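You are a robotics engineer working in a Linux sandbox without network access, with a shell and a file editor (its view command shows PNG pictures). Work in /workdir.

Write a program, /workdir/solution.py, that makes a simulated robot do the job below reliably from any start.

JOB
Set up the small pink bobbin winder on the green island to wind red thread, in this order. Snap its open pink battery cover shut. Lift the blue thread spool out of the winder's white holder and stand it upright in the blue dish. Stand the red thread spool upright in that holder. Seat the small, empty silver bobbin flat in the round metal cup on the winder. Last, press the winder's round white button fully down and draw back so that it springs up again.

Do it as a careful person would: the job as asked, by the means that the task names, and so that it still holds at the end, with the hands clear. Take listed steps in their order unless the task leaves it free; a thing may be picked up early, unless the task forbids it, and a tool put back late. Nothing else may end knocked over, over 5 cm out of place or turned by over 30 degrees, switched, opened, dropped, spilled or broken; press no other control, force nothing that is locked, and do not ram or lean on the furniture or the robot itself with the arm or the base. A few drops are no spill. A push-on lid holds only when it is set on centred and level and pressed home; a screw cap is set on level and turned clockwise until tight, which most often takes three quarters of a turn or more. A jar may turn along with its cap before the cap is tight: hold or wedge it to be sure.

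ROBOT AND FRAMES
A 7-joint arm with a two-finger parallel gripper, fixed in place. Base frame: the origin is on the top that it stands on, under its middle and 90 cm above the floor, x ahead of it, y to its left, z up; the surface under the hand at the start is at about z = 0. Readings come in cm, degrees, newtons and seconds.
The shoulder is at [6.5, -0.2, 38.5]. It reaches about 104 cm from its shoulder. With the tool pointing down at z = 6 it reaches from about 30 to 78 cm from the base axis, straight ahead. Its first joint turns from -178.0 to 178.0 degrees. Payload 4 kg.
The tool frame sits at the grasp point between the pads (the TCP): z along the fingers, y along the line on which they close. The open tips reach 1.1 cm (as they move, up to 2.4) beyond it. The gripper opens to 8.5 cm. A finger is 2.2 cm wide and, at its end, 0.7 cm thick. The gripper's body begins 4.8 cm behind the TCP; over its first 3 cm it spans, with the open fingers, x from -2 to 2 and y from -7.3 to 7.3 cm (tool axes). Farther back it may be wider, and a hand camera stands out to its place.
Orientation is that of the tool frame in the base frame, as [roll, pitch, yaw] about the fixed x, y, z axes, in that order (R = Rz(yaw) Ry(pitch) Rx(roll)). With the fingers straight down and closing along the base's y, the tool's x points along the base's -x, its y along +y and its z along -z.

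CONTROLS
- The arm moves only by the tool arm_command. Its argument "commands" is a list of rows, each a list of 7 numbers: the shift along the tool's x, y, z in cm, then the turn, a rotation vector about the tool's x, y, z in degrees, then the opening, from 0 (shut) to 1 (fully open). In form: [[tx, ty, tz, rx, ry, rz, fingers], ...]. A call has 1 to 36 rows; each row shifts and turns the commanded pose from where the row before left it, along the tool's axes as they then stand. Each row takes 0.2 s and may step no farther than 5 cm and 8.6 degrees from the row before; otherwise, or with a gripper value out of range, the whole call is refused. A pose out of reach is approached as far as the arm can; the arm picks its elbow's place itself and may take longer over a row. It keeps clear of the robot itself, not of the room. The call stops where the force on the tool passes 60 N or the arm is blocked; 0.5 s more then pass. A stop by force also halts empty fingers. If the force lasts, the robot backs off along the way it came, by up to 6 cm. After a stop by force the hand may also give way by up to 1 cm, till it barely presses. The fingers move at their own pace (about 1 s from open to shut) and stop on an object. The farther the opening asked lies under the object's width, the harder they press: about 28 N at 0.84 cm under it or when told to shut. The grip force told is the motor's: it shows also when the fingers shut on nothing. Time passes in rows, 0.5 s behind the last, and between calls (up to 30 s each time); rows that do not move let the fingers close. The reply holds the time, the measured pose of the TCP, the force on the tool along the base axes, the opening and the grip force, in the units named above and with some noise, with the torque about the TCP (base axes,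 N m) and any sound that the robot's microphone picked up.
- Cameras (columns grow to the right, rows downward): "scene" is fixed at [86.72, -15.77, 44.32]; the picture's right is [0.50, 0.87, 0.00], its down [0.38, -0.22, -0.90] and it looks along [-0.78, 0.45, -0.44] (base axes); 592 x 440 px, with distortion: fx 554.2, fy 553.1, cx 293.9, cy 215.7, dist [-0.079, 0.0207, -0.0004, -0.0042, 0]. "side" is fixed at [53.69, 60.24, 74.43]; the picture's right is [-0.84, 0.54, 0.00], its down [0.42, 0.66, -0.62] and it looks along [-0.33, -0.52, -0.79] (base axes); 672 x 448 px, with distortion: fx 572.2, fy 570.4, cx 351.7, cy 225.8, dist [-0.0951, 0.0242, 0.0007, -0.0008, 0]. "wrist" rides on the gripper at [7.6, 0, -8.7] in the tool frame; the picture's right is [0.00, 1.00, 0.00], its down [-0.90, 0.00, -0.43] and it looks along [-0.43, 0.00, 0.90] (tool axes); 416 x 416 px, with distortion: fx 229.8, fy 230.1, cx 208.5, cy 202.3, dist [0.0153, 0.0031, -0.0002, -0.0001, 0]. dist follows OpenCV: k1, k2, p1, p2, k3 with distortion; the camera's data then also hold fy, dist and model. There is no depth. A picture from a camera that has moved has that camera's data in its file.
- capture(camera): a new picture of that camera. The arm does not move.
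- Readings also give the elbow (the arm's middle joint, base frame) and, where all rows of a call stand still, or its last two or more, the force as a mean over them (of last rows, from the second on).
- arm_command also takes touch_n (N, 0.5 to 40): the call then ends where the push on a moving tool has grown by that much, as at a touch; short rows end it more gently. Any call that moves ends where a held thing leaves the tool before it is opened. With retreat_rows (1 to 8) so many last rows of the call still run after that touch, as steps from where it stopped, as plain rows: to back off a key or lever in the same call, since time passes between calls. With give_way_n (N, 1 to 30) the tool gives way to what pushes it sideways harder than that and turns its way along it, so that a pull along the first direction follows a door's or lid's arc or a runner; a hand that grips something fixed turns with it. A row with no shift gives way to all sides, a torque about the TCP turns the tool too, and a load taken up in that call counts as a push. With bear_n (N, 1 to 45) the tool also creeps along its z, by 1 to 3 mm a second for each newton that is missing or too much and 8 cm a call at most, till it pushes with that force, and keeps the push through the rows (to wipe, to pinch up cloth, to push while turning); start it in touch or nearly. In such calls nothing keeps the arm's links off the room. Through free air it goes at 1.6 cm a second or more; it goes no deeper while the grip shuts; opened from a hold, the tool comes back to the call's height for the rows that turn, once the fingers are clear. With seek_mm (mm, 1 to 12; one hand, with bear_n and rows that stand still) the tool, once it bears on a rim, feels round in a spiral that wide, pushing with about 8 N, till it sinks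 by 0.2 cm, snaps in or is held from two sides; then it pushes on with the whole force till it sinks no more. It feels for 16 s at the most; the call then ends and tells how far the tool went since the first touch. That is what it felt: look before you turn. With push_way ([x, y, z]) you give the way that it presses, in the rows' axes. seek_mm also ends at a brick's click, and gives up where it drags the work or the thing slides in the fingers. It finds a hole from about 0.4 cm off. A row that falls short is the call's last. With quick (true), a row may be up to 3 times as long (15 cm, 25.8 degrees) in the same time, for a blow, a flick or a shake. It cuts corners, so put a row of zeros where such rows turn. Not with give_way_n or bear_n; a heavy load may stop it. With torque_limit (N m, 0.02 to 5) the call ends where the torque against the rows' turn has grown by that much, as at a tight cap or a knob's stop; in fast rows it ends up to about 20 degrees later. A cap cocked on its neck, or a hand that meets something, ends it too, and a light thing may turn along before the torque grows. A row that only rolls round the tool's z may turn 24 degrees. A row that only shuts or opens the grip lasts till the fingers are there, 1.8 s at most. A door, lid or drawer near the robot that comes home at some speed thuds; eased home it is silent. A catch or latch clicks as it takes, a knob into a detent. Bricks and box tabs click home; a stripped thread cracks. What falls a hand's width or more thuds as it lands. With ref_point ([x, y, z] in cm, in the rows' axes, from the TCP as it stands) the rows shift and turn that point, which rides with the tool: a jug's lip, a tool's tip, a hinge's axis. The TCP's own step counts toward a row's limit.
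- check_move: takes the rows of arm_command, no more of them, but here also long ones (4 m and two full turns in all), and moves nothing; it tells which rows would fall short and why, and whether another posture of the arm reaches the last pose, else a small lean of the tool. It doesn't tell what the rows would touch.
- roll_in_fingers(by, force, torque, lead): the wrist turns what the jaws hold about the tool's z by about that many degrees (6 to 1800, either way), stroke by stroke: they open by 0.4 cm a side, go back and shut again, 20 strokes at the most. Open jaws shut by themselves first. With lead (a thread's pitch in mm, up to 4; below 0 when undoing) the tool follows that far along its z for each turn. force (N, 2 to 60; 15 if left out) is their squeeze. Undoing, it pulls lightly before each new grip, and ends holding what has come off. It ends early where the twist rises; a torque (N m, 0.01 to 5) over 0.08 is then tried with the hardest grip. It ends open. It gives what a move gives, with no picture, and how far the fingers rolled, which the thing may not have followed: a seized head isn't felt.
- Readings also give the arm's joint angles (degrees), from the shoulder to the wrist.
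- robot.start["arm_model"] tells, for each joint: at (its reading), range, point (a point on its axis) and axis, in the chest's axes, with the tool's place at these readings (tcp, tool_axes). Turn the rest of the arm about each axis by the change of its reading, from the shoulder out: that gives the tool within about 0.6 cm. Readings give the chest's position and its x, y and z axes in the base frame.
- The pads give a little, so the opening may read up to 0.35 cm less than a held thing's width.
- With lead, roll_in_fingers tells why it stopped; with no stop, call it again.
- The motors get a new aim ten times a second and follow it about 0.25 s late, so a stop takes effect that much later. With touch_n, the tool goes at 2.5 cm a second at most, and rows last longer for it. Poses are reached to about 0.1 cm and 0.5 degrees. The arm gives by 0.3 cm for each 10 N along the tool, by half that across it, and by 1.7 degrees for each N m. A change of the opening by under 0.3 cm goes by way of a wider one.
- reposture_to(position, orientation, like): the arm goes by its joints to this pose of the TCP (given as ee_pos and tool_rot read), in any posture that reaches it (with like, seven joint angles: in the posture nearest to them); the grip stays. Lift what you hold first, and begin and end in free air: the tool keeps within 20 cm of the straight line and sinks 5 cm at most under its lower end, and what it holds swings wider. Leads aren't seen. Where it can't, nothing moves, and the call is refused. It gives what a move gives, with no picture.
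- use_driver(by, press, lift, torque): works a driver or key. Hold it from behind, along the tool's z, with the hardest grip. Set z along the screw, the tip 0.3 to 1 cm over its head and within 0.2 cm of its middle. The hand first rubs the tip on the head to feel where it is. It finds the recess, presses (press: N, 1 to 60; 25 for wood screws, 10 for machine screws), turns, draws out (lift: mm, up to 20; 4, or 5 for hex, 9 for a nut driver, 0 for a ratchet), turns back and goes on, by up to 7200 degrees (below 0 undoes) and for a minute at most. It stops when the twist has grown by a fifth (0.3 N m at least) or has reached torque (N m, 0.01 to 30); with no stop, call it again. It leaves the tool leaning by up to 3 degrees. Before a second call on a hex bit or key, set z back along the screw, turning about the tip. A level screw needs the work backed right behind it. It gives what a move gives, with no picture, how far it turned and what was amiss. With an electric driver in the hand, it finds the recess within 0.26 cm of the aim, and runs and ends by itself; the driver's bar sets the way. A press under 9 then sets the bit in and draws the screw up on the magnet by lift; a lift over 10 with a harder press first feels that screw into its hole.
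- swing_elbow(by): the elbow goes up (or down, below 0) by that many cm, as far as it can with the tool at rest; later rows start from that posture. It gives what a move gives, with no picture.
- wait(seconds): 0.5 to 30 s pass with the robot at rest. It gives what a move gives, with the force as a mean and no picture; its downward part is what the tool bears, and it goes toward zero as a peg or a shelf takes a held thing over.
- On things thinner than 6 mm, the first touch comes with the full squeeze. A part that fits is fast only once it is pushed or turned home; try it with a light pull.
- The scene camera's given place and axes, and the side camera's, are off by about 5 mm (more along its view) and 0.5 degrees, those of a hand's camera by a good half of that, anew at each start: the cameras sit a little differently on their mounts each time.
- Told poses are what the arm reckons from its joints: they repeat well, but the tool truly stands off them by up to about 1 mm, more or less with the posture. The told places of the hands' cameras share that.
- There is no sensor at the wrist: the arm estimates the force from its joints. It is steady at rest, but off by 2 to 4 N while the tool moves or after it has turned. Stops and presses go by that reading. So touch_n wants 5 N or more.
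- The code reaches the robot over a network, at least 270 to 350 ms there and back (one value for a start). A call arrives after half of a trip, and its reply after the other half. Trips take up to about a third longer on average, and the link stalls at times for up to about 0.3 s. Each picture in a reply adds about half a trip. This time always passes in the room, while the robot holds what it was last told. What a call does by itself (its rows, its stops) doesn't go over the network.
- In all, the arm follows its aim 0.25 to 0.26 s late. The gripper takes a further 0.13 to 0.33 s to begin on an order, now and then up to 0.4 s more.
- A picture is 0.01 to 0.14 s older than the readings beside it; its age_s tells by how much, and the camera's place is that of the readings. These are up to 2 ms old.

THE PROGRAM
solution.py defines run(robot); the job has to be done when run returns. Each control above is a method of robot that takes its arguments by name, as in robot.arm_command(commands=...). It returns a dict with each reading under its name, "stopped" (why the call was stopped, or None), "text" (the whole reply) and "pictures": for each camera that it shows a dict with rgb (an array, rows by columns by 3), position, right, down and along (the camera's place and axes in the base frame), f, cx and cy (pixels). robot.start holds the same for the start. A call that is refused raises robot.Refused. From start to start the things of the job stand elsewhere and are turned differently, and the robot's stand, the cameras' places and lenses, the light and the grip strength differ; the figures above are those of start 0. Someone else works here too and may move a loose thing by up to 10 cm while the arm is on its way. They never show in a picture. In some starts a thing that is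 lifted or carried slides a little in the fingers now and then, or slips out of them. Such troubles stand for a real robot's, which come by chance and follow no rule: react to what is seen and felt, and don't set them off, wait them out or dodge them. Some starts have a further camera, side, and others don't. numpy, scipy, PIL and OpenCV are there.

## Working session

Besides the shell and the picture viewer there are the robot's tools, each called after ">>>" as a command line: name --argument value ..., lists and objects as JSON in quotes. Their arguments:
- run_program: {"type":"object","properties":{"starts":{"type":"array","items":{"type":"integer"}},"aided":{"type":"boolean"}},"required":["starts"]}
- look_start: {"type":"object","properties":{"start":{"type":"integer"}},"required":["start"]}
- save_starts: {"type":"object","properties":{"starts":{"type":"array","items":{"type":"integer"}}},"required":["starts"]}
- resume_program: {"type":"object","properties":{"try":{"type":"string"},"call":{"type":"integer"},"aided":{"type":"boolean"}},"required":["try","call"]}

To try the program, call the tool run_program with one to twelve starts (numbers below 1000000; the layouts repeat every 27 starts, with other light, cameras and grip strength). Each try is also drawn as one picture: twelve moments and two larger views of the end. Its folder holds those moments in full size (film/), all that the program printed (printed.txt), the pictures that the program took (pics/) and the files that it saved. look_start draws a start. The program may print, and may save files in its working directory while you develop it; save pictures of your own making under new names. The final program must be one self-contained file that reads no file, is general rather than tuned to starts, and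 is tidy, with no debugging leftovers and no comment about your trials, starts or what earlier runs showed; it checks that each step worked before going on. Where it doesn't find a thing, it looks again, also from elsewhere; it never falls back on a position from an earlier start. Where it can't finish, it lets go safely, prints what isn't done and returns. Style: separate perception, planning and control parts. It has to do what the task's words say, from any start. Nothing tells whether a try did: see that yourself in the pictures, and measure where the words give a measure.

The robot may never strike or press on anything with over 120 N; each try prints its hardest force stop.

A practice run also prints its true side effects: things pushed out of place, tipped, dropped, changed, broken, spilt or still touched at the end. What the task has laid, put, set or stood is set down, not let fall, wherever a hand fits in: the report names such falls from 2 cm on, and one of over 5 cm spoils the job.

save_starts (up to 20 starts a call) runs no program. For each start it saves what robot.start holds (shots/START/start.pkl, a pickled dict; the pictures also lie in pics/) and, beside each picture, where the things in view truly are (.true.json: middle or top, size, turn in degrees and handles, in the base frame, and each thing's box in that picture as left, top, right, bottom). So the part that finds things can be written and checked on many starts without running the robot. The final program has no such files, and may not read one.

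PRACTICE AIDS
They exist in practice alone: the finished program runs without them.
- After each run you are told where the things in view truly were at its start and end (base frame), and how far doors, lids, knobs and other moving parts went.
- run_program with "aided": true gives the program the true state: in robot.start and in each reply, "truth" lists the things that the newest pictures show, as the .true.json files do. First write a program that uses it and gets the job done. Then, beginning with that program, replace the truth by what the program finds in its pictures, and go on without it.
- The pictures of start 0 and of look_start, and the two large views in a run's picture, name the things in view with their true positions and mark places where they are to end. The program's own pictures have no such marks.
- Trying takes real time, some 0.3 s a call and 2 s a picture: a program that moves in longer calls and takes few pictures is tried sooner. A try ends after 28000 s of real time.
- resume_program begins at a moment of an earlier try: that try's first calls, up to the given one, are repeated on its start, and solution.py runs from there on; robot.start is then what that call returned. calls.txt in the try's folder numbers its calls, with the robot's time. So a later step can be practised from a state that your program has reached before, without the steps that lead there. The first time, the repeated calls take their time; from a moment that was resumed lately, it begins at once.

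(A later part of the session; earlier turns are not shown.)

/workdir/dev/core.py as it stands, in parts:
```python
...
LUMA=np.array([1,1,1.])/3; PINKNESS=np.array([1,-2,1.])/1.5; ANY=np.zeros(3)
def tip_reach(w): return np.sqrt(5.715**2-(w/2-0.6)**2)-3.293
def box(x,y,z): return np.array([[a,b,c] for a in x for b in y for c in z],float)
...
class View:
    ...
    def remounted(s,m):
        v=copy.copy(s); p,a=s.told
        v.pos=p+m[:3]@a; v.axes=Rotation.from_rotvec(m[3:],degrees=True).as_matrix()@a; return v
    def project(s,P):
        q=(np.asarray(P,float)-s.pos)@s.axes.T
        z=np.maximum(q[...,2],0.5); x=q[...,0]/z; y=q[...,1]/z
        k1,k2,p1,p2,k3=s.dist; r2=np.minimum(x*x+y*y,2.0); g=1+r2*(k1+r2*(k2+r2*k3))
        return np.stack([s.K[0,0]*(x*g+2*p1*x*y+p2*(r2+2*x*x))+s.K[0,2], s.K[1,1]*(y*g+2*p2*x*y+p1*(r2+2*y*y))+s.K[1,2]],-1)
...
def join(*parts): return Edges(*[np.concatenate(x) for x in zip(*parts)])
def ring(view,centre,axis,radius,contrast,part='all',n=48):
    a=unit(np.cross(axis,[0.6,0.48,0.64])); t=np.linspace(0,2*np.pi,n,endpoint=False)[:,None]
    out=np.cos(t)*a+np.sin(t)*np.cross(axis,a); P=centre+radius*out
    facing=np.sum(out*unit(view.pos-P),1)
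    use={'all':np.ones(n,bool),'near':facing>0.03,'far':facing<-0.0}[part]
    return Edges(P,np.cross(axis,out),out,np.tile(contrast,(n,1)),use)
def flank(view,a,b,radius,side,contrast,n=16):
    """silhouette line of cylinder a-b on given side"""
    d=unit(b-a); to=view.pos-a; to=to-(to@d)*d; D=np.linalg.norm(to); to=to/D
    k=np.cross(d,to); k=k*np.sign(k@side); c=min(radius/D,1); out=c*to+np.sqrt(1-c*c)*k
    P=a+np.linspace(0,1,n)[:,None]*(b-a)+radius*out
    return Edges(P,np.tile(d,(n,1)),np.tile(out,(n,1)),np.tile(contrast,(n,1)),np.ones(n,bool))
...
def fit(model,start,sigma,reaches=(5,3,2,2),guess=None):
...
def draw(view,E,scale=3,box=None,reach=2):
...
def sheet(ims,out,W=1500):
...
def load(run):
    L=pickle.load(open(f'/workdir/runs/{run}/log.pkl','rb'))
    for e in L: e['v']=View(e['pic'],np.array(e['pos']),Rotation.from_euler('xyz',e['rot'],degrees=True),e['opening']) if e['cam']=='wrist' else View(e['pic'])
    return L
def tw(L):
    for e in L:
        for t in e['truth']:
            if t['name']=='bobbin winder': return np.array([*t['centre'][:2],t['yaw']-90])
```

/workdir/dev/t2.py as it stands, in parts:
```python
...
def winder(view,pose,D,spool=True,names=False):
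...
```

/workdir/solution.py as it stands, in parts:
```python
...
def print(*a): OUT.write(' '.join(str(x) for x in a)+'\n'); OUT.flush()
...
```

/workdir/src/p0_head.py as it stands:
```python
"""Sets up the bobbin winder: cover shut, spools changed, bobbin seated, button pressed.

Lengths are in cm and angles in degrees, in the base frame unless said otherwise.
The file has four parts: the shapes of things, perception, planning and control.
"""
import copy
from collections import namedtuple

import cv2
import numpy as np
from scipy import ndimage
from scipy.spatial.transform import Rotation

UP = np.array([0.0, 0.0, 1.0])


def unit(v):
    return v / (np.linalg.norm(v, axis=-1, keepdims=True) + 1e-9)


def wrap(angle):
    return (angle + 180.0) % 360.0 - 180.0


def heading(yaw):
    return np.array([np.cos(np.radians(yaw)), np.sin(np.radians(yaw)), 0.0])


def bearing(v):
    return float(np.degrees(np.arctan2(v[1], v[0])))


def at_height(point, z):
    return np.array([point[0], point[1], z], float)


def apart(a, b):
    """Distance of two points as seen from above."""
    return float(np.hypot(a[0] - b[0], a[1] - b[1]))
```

View /workdir/dev/a.png

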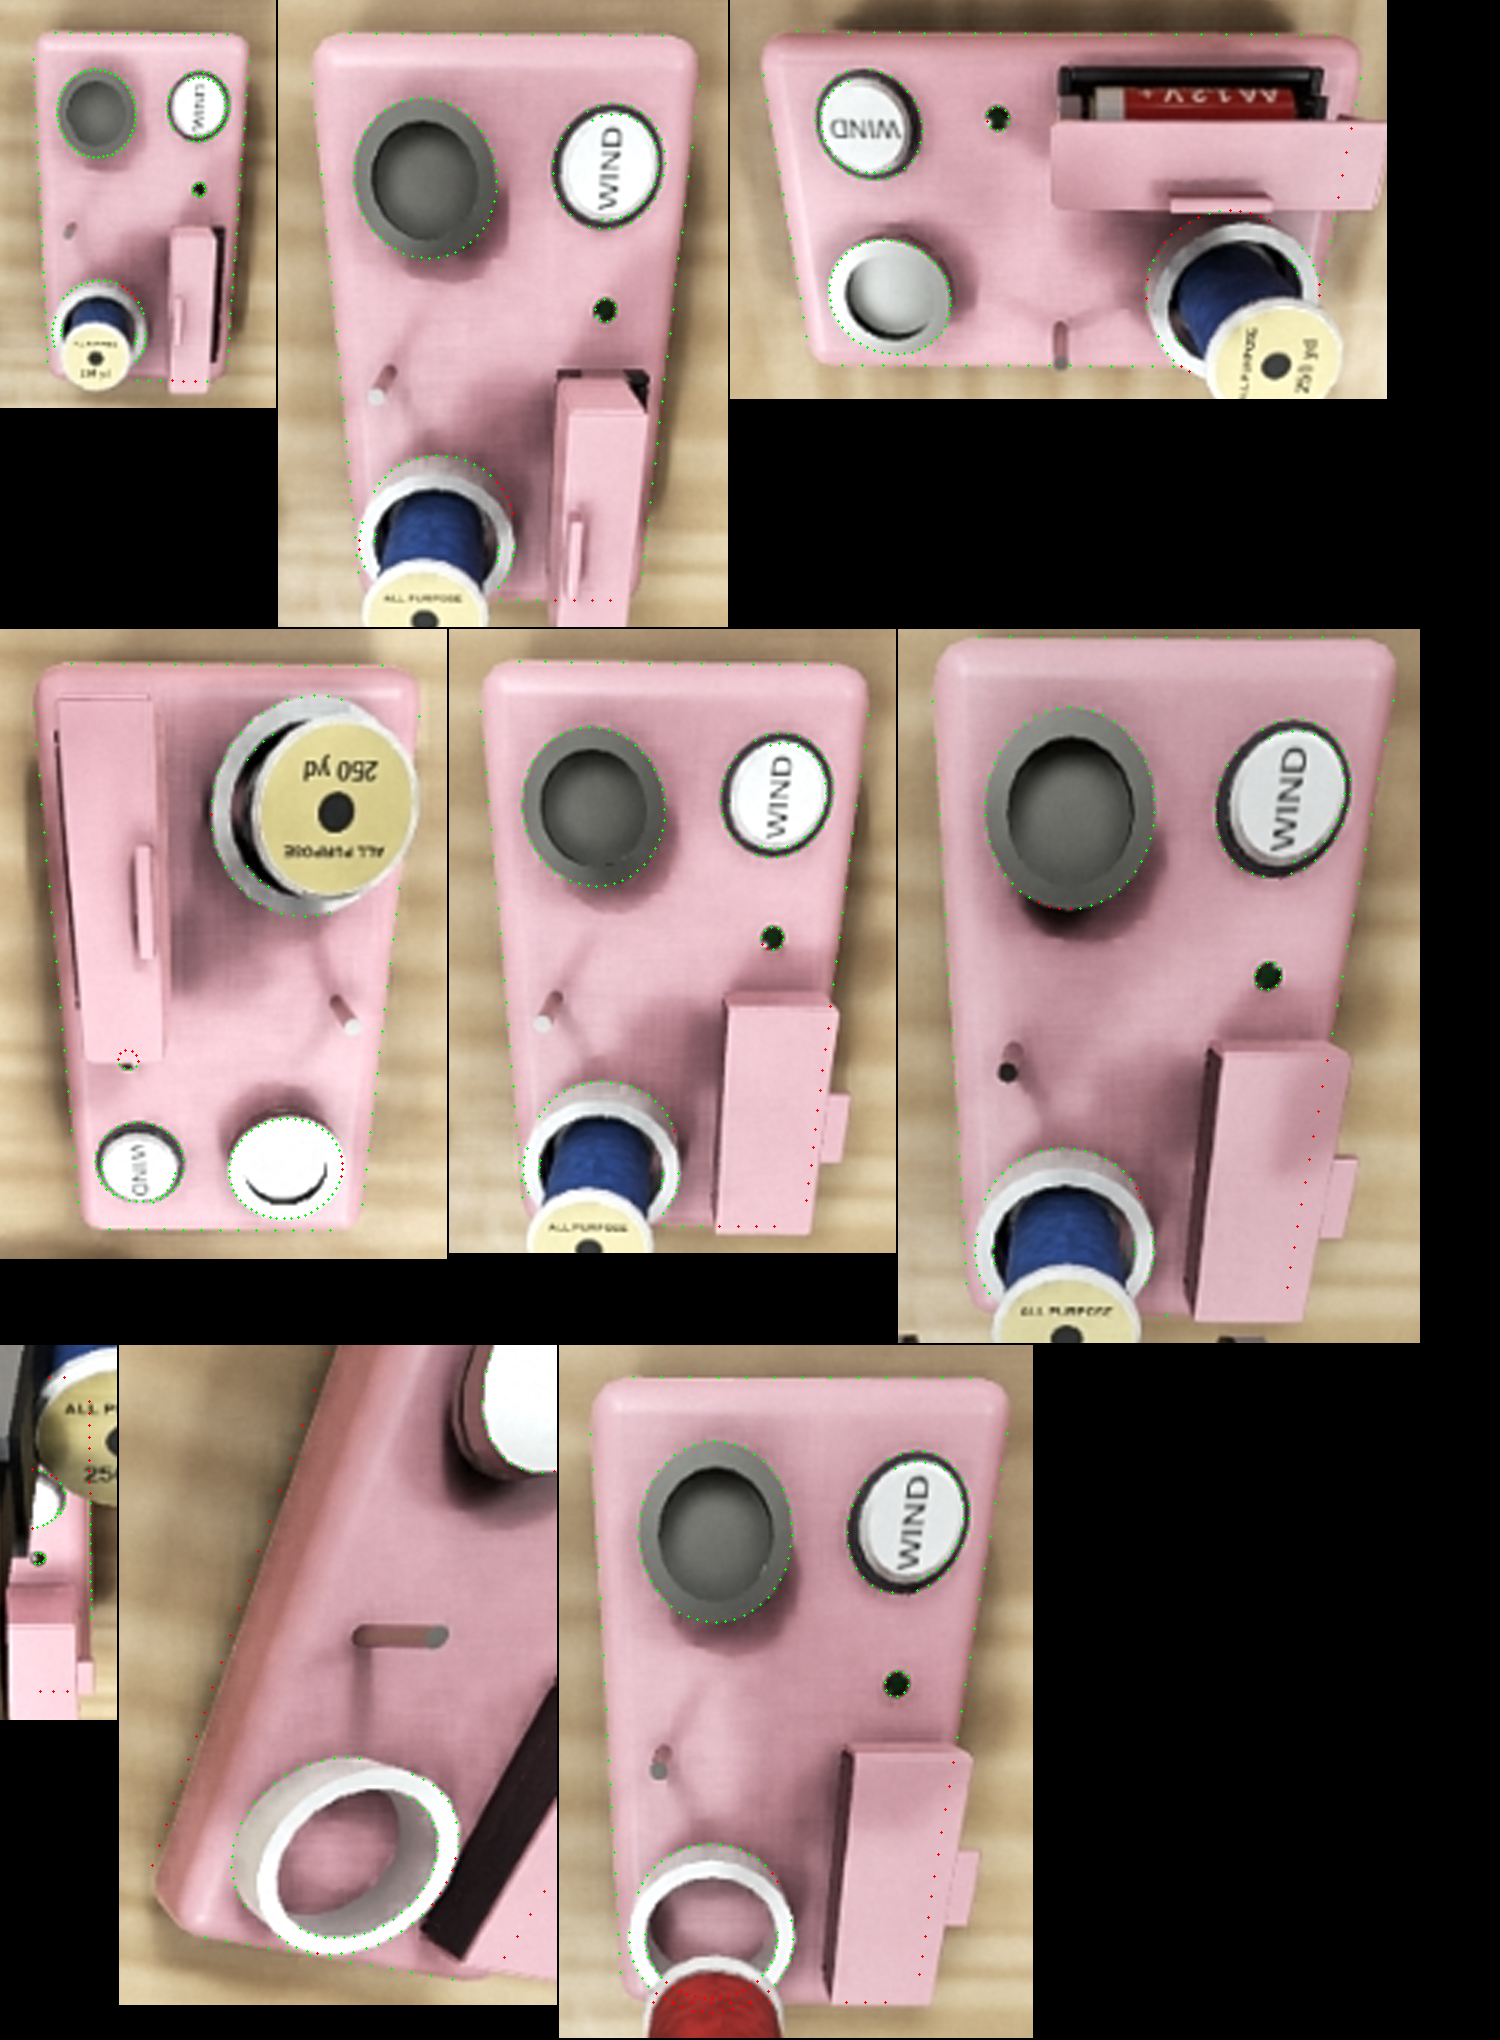

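```bash
cd /workdir/dev; cat > t3.py <<'E'
from core import *
import t2
D=dict(rho=.7,hr=2.14,hz=5.1,hi=1.7,cr=1.6,cz=4.6,br=1.29,bz=3.9,lu=2.6,lv=1.6,lr=.25,lz=3.65,hu=4.49,hv=7.49,wr=1.05)
M={}
for r in (2,5,6,7,10,13):
    L=load(f'005_start{r}'); w=tw(L); I=[0,1,2,3]
    model=lambda x:[(v,t2.winder(v,x[:3],D)) for i in I for v in [L[i]['v'].remounted(x[3:9])]]
    x,s,_=fit(model,[*w,0,0,0,0,0,0],[3,3,5,.4,.4,.6,.4,.4,.4],(8,6,4,3,2,2)); M[r]=x
    print(r,(x[:3]-w).round(2),x[3:9].round(2),round(s,2))
    for i in (4,6,7,9,18,19,20,26,27,28,29):
        v=L[i]['v'].remounted(x[3:9]); y,s,_=fit(lambda y:[(v,t2.winder(v,y,D,spool=i not in(9,18,19)))],x[:3],[.5,.5,.3])
        print('   ',i,(y-x[:3]).round(2)[:2],round(s,2),end='')
    print()
pickle.dump(M,open('mounts.pkl','wb'))
E
python3 t3.py; cat > t4.py <<'E'
from core import *
M=pickle.load(open('mounts.pkl','rb')); ims=[]
for r,i,b in((5,7,(150,170,270,330)),(6,16,(150,170,270,330)),(7,17,(150,170,270,330)),(13,15,(150,170,270,330)),(10,12,(150,130,270,290)),(2,29,(130,130,270,290))):
    L=load(f'005_start{r}'); im=L[i]['pic']['rgb'][b[1]:b[3],b[0]:b[2]]; ims.append(cv2.resize(im,None,fx=4,fy=4,interpolation=cv2.INTER_CUBIC))
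sheet(ims,'a.png',1560)
E
python3 t4.py
```

```text
2 [ 0.18 -0.02  0.29] [ 0.13  0.05  0.   -0.09 -0.18 -0.06] 0.94
    4 [ 0.01 -0.01] 0.94    6 [-0.01 -0.01] 0.84    7 [-0.02  0.02] 0.73    9 [-0.03  0.  ] 0.42    18 [-0.04  0.01] 0.45    19 [-0.02 -0.  ] 0.52    20 [ 0.   -0.01] 0.77    26 [ 0.04 -0.01] 0.89    27 [0.03 0.03] 0.78    28 [ 0.04 -0.01] 0.92    29 [ 0.05 -0.02] 0.87
5 [ 0.02  0.07 -0.31] [-0.26 -0.28  0.83  0.34 -0.1  -0.09] 0.93
    4 [ 0.02 -0.01] 0.91    6 [ 0.01 -0.05] 0.9    7 [ 0.03 -0.03] 0.83    9 [ 0.02 -0.02] 0.8    18 [ 0.01 -0.04] 0.79    19 [ 0.03 -0.03] 0.75    20 [ 0.03 -0.05] 0.93    26 [-0.03 -0.03] 0.92    27 [-0.06 -0.02] 0.81    28 [-0.04  0.  ] 0.95    29 [ 0.03 -0.05] 0.9
6 [-0.06 -0.03 -0.18] [0.25 0.08 0.16 0.04 0.35 0.17] 0.95
    4 [ 0.05 -0.03] 0.93    6 [ 0.05 -0.  ] 0.83    7 [0.07 0.06] 0.77    9 [0.04 0.01] 0.4    18 [0.04 0.03] 0.42    19 [0.07 0.04] 0.57    20 [0.06 0.01] 0.83    26 [ 0.05 -0.03] 0.94    27 [ 0.03 -0.05] 0.8    28 [ 0.04 -0.05] 0.94    29 [ 0.04 -0.04] 0.94
7 [ 0.01  0.03 -0.17] [-0.09 -0.29 -0.29  0.33 -0.29 -0.16] 0.93
    4 [ 0.05 -0.03] 0.94    6 [0.04 0.02] 0.8    7 [ 0.03 -0.01] 0.75    9 [ 0.03 -0.02] 0.42    18 [ 0.01 -0.  ] 0.42    19 [0.02 0.02] 0.51    20 [0.03 0.01] 0.83    26 [ 0.04 -0.04] 0.92    27 [ 0.03 -0.03] 0.78    28 [ 0.04 -0.02] 0.94    29 [ 0.04 -0.03] 0.94
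10 [ 0.03 -0.08 -0.06] [ 0.08  0.54  0.43  0.15 -0.09 -0.03] 0.95
    4 [-0.02 -0.05] 0.88    6 [-0.02 -0.05] 0.87    7 [ 0.   -0.06] 0.85    9 [-0.02 -0.05] 0.79    18 [-0.03 -0.04] 0.79    19 [-0.03 -0.04] 0.74    20 [ 0.   -0.05] 0.93    26 [-0.03 -0.03] 0.91    27 [-0.07 -0.07] 0.85    28 [-0.03 -0.03] 0.95    29 [-0.04 -0.05] 0.88
13 [0.04 0.   0.11] [-0.05 -0.21  0.19  0.13 -0.45 -0.22] 0.94
    4 [0. 0.] 0.88    6 [-0.01 -0.03] 0.89    7 [-0.03 -0.  ] 0.87    9 [-0.02 -0.01] 0.8    18 [-0.01 -0.03] 0.8    19 [ 0.   -0.03] 0.78    20 [-0.   -0.03] 0.92    26 [ 0.01 -0.01] 0.9    27 [ 0.01 -0.04] 0.82    28 [ 0.02 -0.01] 0.95    29 [-0.   -0.02] 0.89
```

View /workdir/dev/a.png

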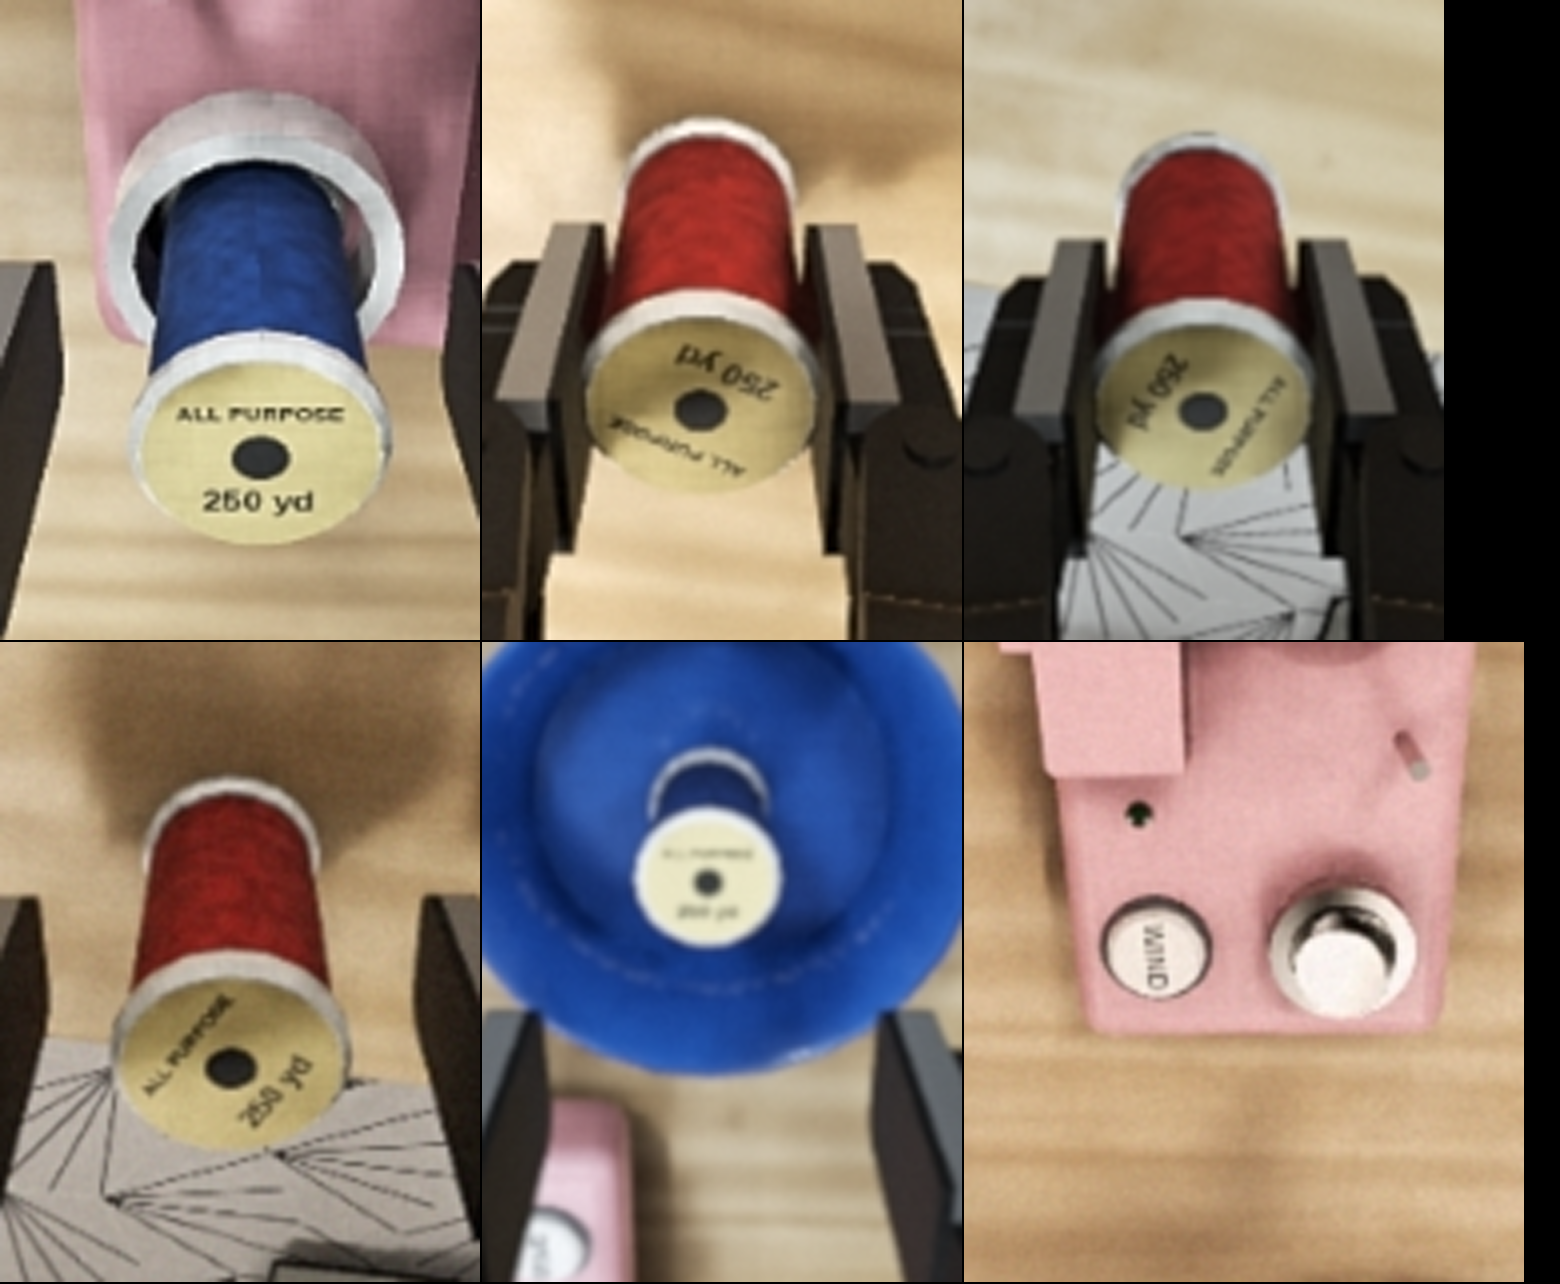

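```bash
cd /workdir/dev; cat > t5.py <<'E'
from core import *
M=pickle.load(open('mounts.pkl','rb'))
RED=np.array([1,-.5,-.5]); BLUE=np.array([-.5,-.5,1]); YELLOW=np.array([.5,.5,-1])
D0=dict(dot=.3,lab=1.3,fr=1.42,ft=.3,tr=1.28,tb=.3,top=5.0,br=1.42)
def spool(v,foot,ax,D,T):
    side=np.cross(ax,v.pos-foot)
    return join(ring(v,foot+D['top']*ax,ax,D['dot'],-LUMA,n=16),ring(v,foot+D['top']*ax,ax,D['lab'],YELLOW,'near',32),ring(v,foot+(5-D['ft'])*ax,ax,D['fr'],-T,'near',32),
      ring(v,foot+D['tb']*ax,ax,D['tr'],T,'near',32),ring(v,foot,ax,D['br'],ANY,'near',32),ring(v,foot+D['top']*ax,ax,D['lab']+.03,ANY,'far',32),
      *[flank(v,foot+.8*ax,foot+3.5*ax,D['tr'],s*side,T,8) for s in(-1,1)])
keys=list(D0); out=[]; ims=[]
for r in M:
    L=load(f'005_start{r}'); I=[14,15]
    c=min([t['centre'] for t in L[14]['truth'] if t['name']=='thread spool'],key=lambda c:apart(c,L[15]['pos']))
    V=[L[i]['v'].remounted(M[r][3:]) for i in I]
    model=lambda x:[(v,spool(v,at_height(x,0),UP,dict(zip(keys,x[2:])),RED)) for v in V]
    x,s,(res,wt,seen)=fit(model,[*c[:2],*D0.values()],[1,1]+[.15]*len(keys),(5,3,2,2,2)); out.append(x[2:]); print(r,(x[:2]-c[:2]).round(2),round(s,2))
    ims+=[draw(v,E,4) for v,E in model(x)][1:]
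for k,m,s in zip(keys,np.mean(out,0),np.std(out,0)): print(k,round(m,3),round(s,3),end=' | ')
print()
for r in M:
    L=load(f'005_start{r}'); I=[21,22,23]
    c=[t['centre'] for t in L[22]['truth'] if t['name']=='empty bobbin'][0]
    V=[L[i]['v'].remounted(M[r][3:]) for i in I]
    model=lambda x:[(v,join(ring(v,at_height(x,x[3]),UP,x[2],ANY,n=32),ring(v,at_height(x,0),UP,x[4],ANY,'near',n=24))) for v in V]
    x,s,_=fit(model,[*c[:2],1,1.2,1],[1,1,.2,.2,.2],(3,2,2,2)); print(r,(x[:2]-c[:2]).round(2),x[2:].round(2),round(s,2))
    ims+=[draw(v,E,4) for v,E in model(x)]
sheet(ims,'a.png')
# fingers
def parts(w):
    tip=tip_reach(w); P=[]; y=w/2
    for s in(-1,1):
        P.append(box((-.8,.8),(s*y,s*(y+0.7)),(tip,tip-3.8)))
        P.append(np.vstack([box((-0.7,0.7),(s*(y+.5),s*(y+1.4)),(tip-.6,)),box((-.8,.8),(s*(y+.5),s*(y+1.9)),(tip-3.8,))]))
        P.append(np.vstack([box((-1.3,1.3),(s*(y+.1),s*(y+1.9)),(tip-4.3,)),box((-1.5,1.5),(s*(.7*y+.1),s*(y/2+3.5)),(-7.5,))]))
        P.append(np.vstack([box((-1.,1.),(s*(y+2.2),s*(y+3.7)),(tip-4.8,)),box((-1.,1.),(s*2,s*(y/2+6.5)),(-8,))]))
    return P
ims=[]
for r,i in((5,1),(6,6),(7,8),(10,23),(13,24),(2,30)):
    e=load(f'005_start{r}')[i]; v=e['v'].remounted(M[r][3:]); im=np.clip(v.rgb*1.6,0,255).astype(np.uint8); R=Rotation.from_euler('xyz',e['rot'],degrees=True)
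    for p in parts(e['opening']): cv2.polylines(im,[cv2.convexHull(np.round(v.project(e['pos']+R.apply(p))).astype(np.int32))],True,(0,255,0))
    ims.append(cv2.resize(im[190:],None,fx=1.75,fy=1.75))
sheet(ims,'b.png')
E
python3 t5.py
```

```text
2 [0.14 0.08] 0.84
5 [-0.07 -0.03] 0.9
6 [-0.07 -0.08] 0.86
7 [ 0.15 -0.04] 0.81
10 [-0.05 -0.09] 0.85
13 [ 0.03 -0.12] 0.85
dot 0.304 0.005 | lab 1.302 0.004 | fr 1.472 0.021 | ft 0.33 0.028 | tr 1.26 0.014 | tb 0.367 0.028 | top 5.005 0.017 | br 1.297 0.085 | 
2 [ 0.14 -0.04] [0.96 1.27 0.99] 0.85
5 [-0.06  0.06] [0.97 1.17 0.99] 0.89
6 [-0.03 -0.02] [0.98 1.15 0.97] 0.82
7 [0.04 0.05] [1.   1.1  1.06] 0.82
10 [-0.   -0.05] [0.98 1.23 0.93] 0.86
13 [0.04 0.08] [0.99 1.1  1.01] 0.86
```

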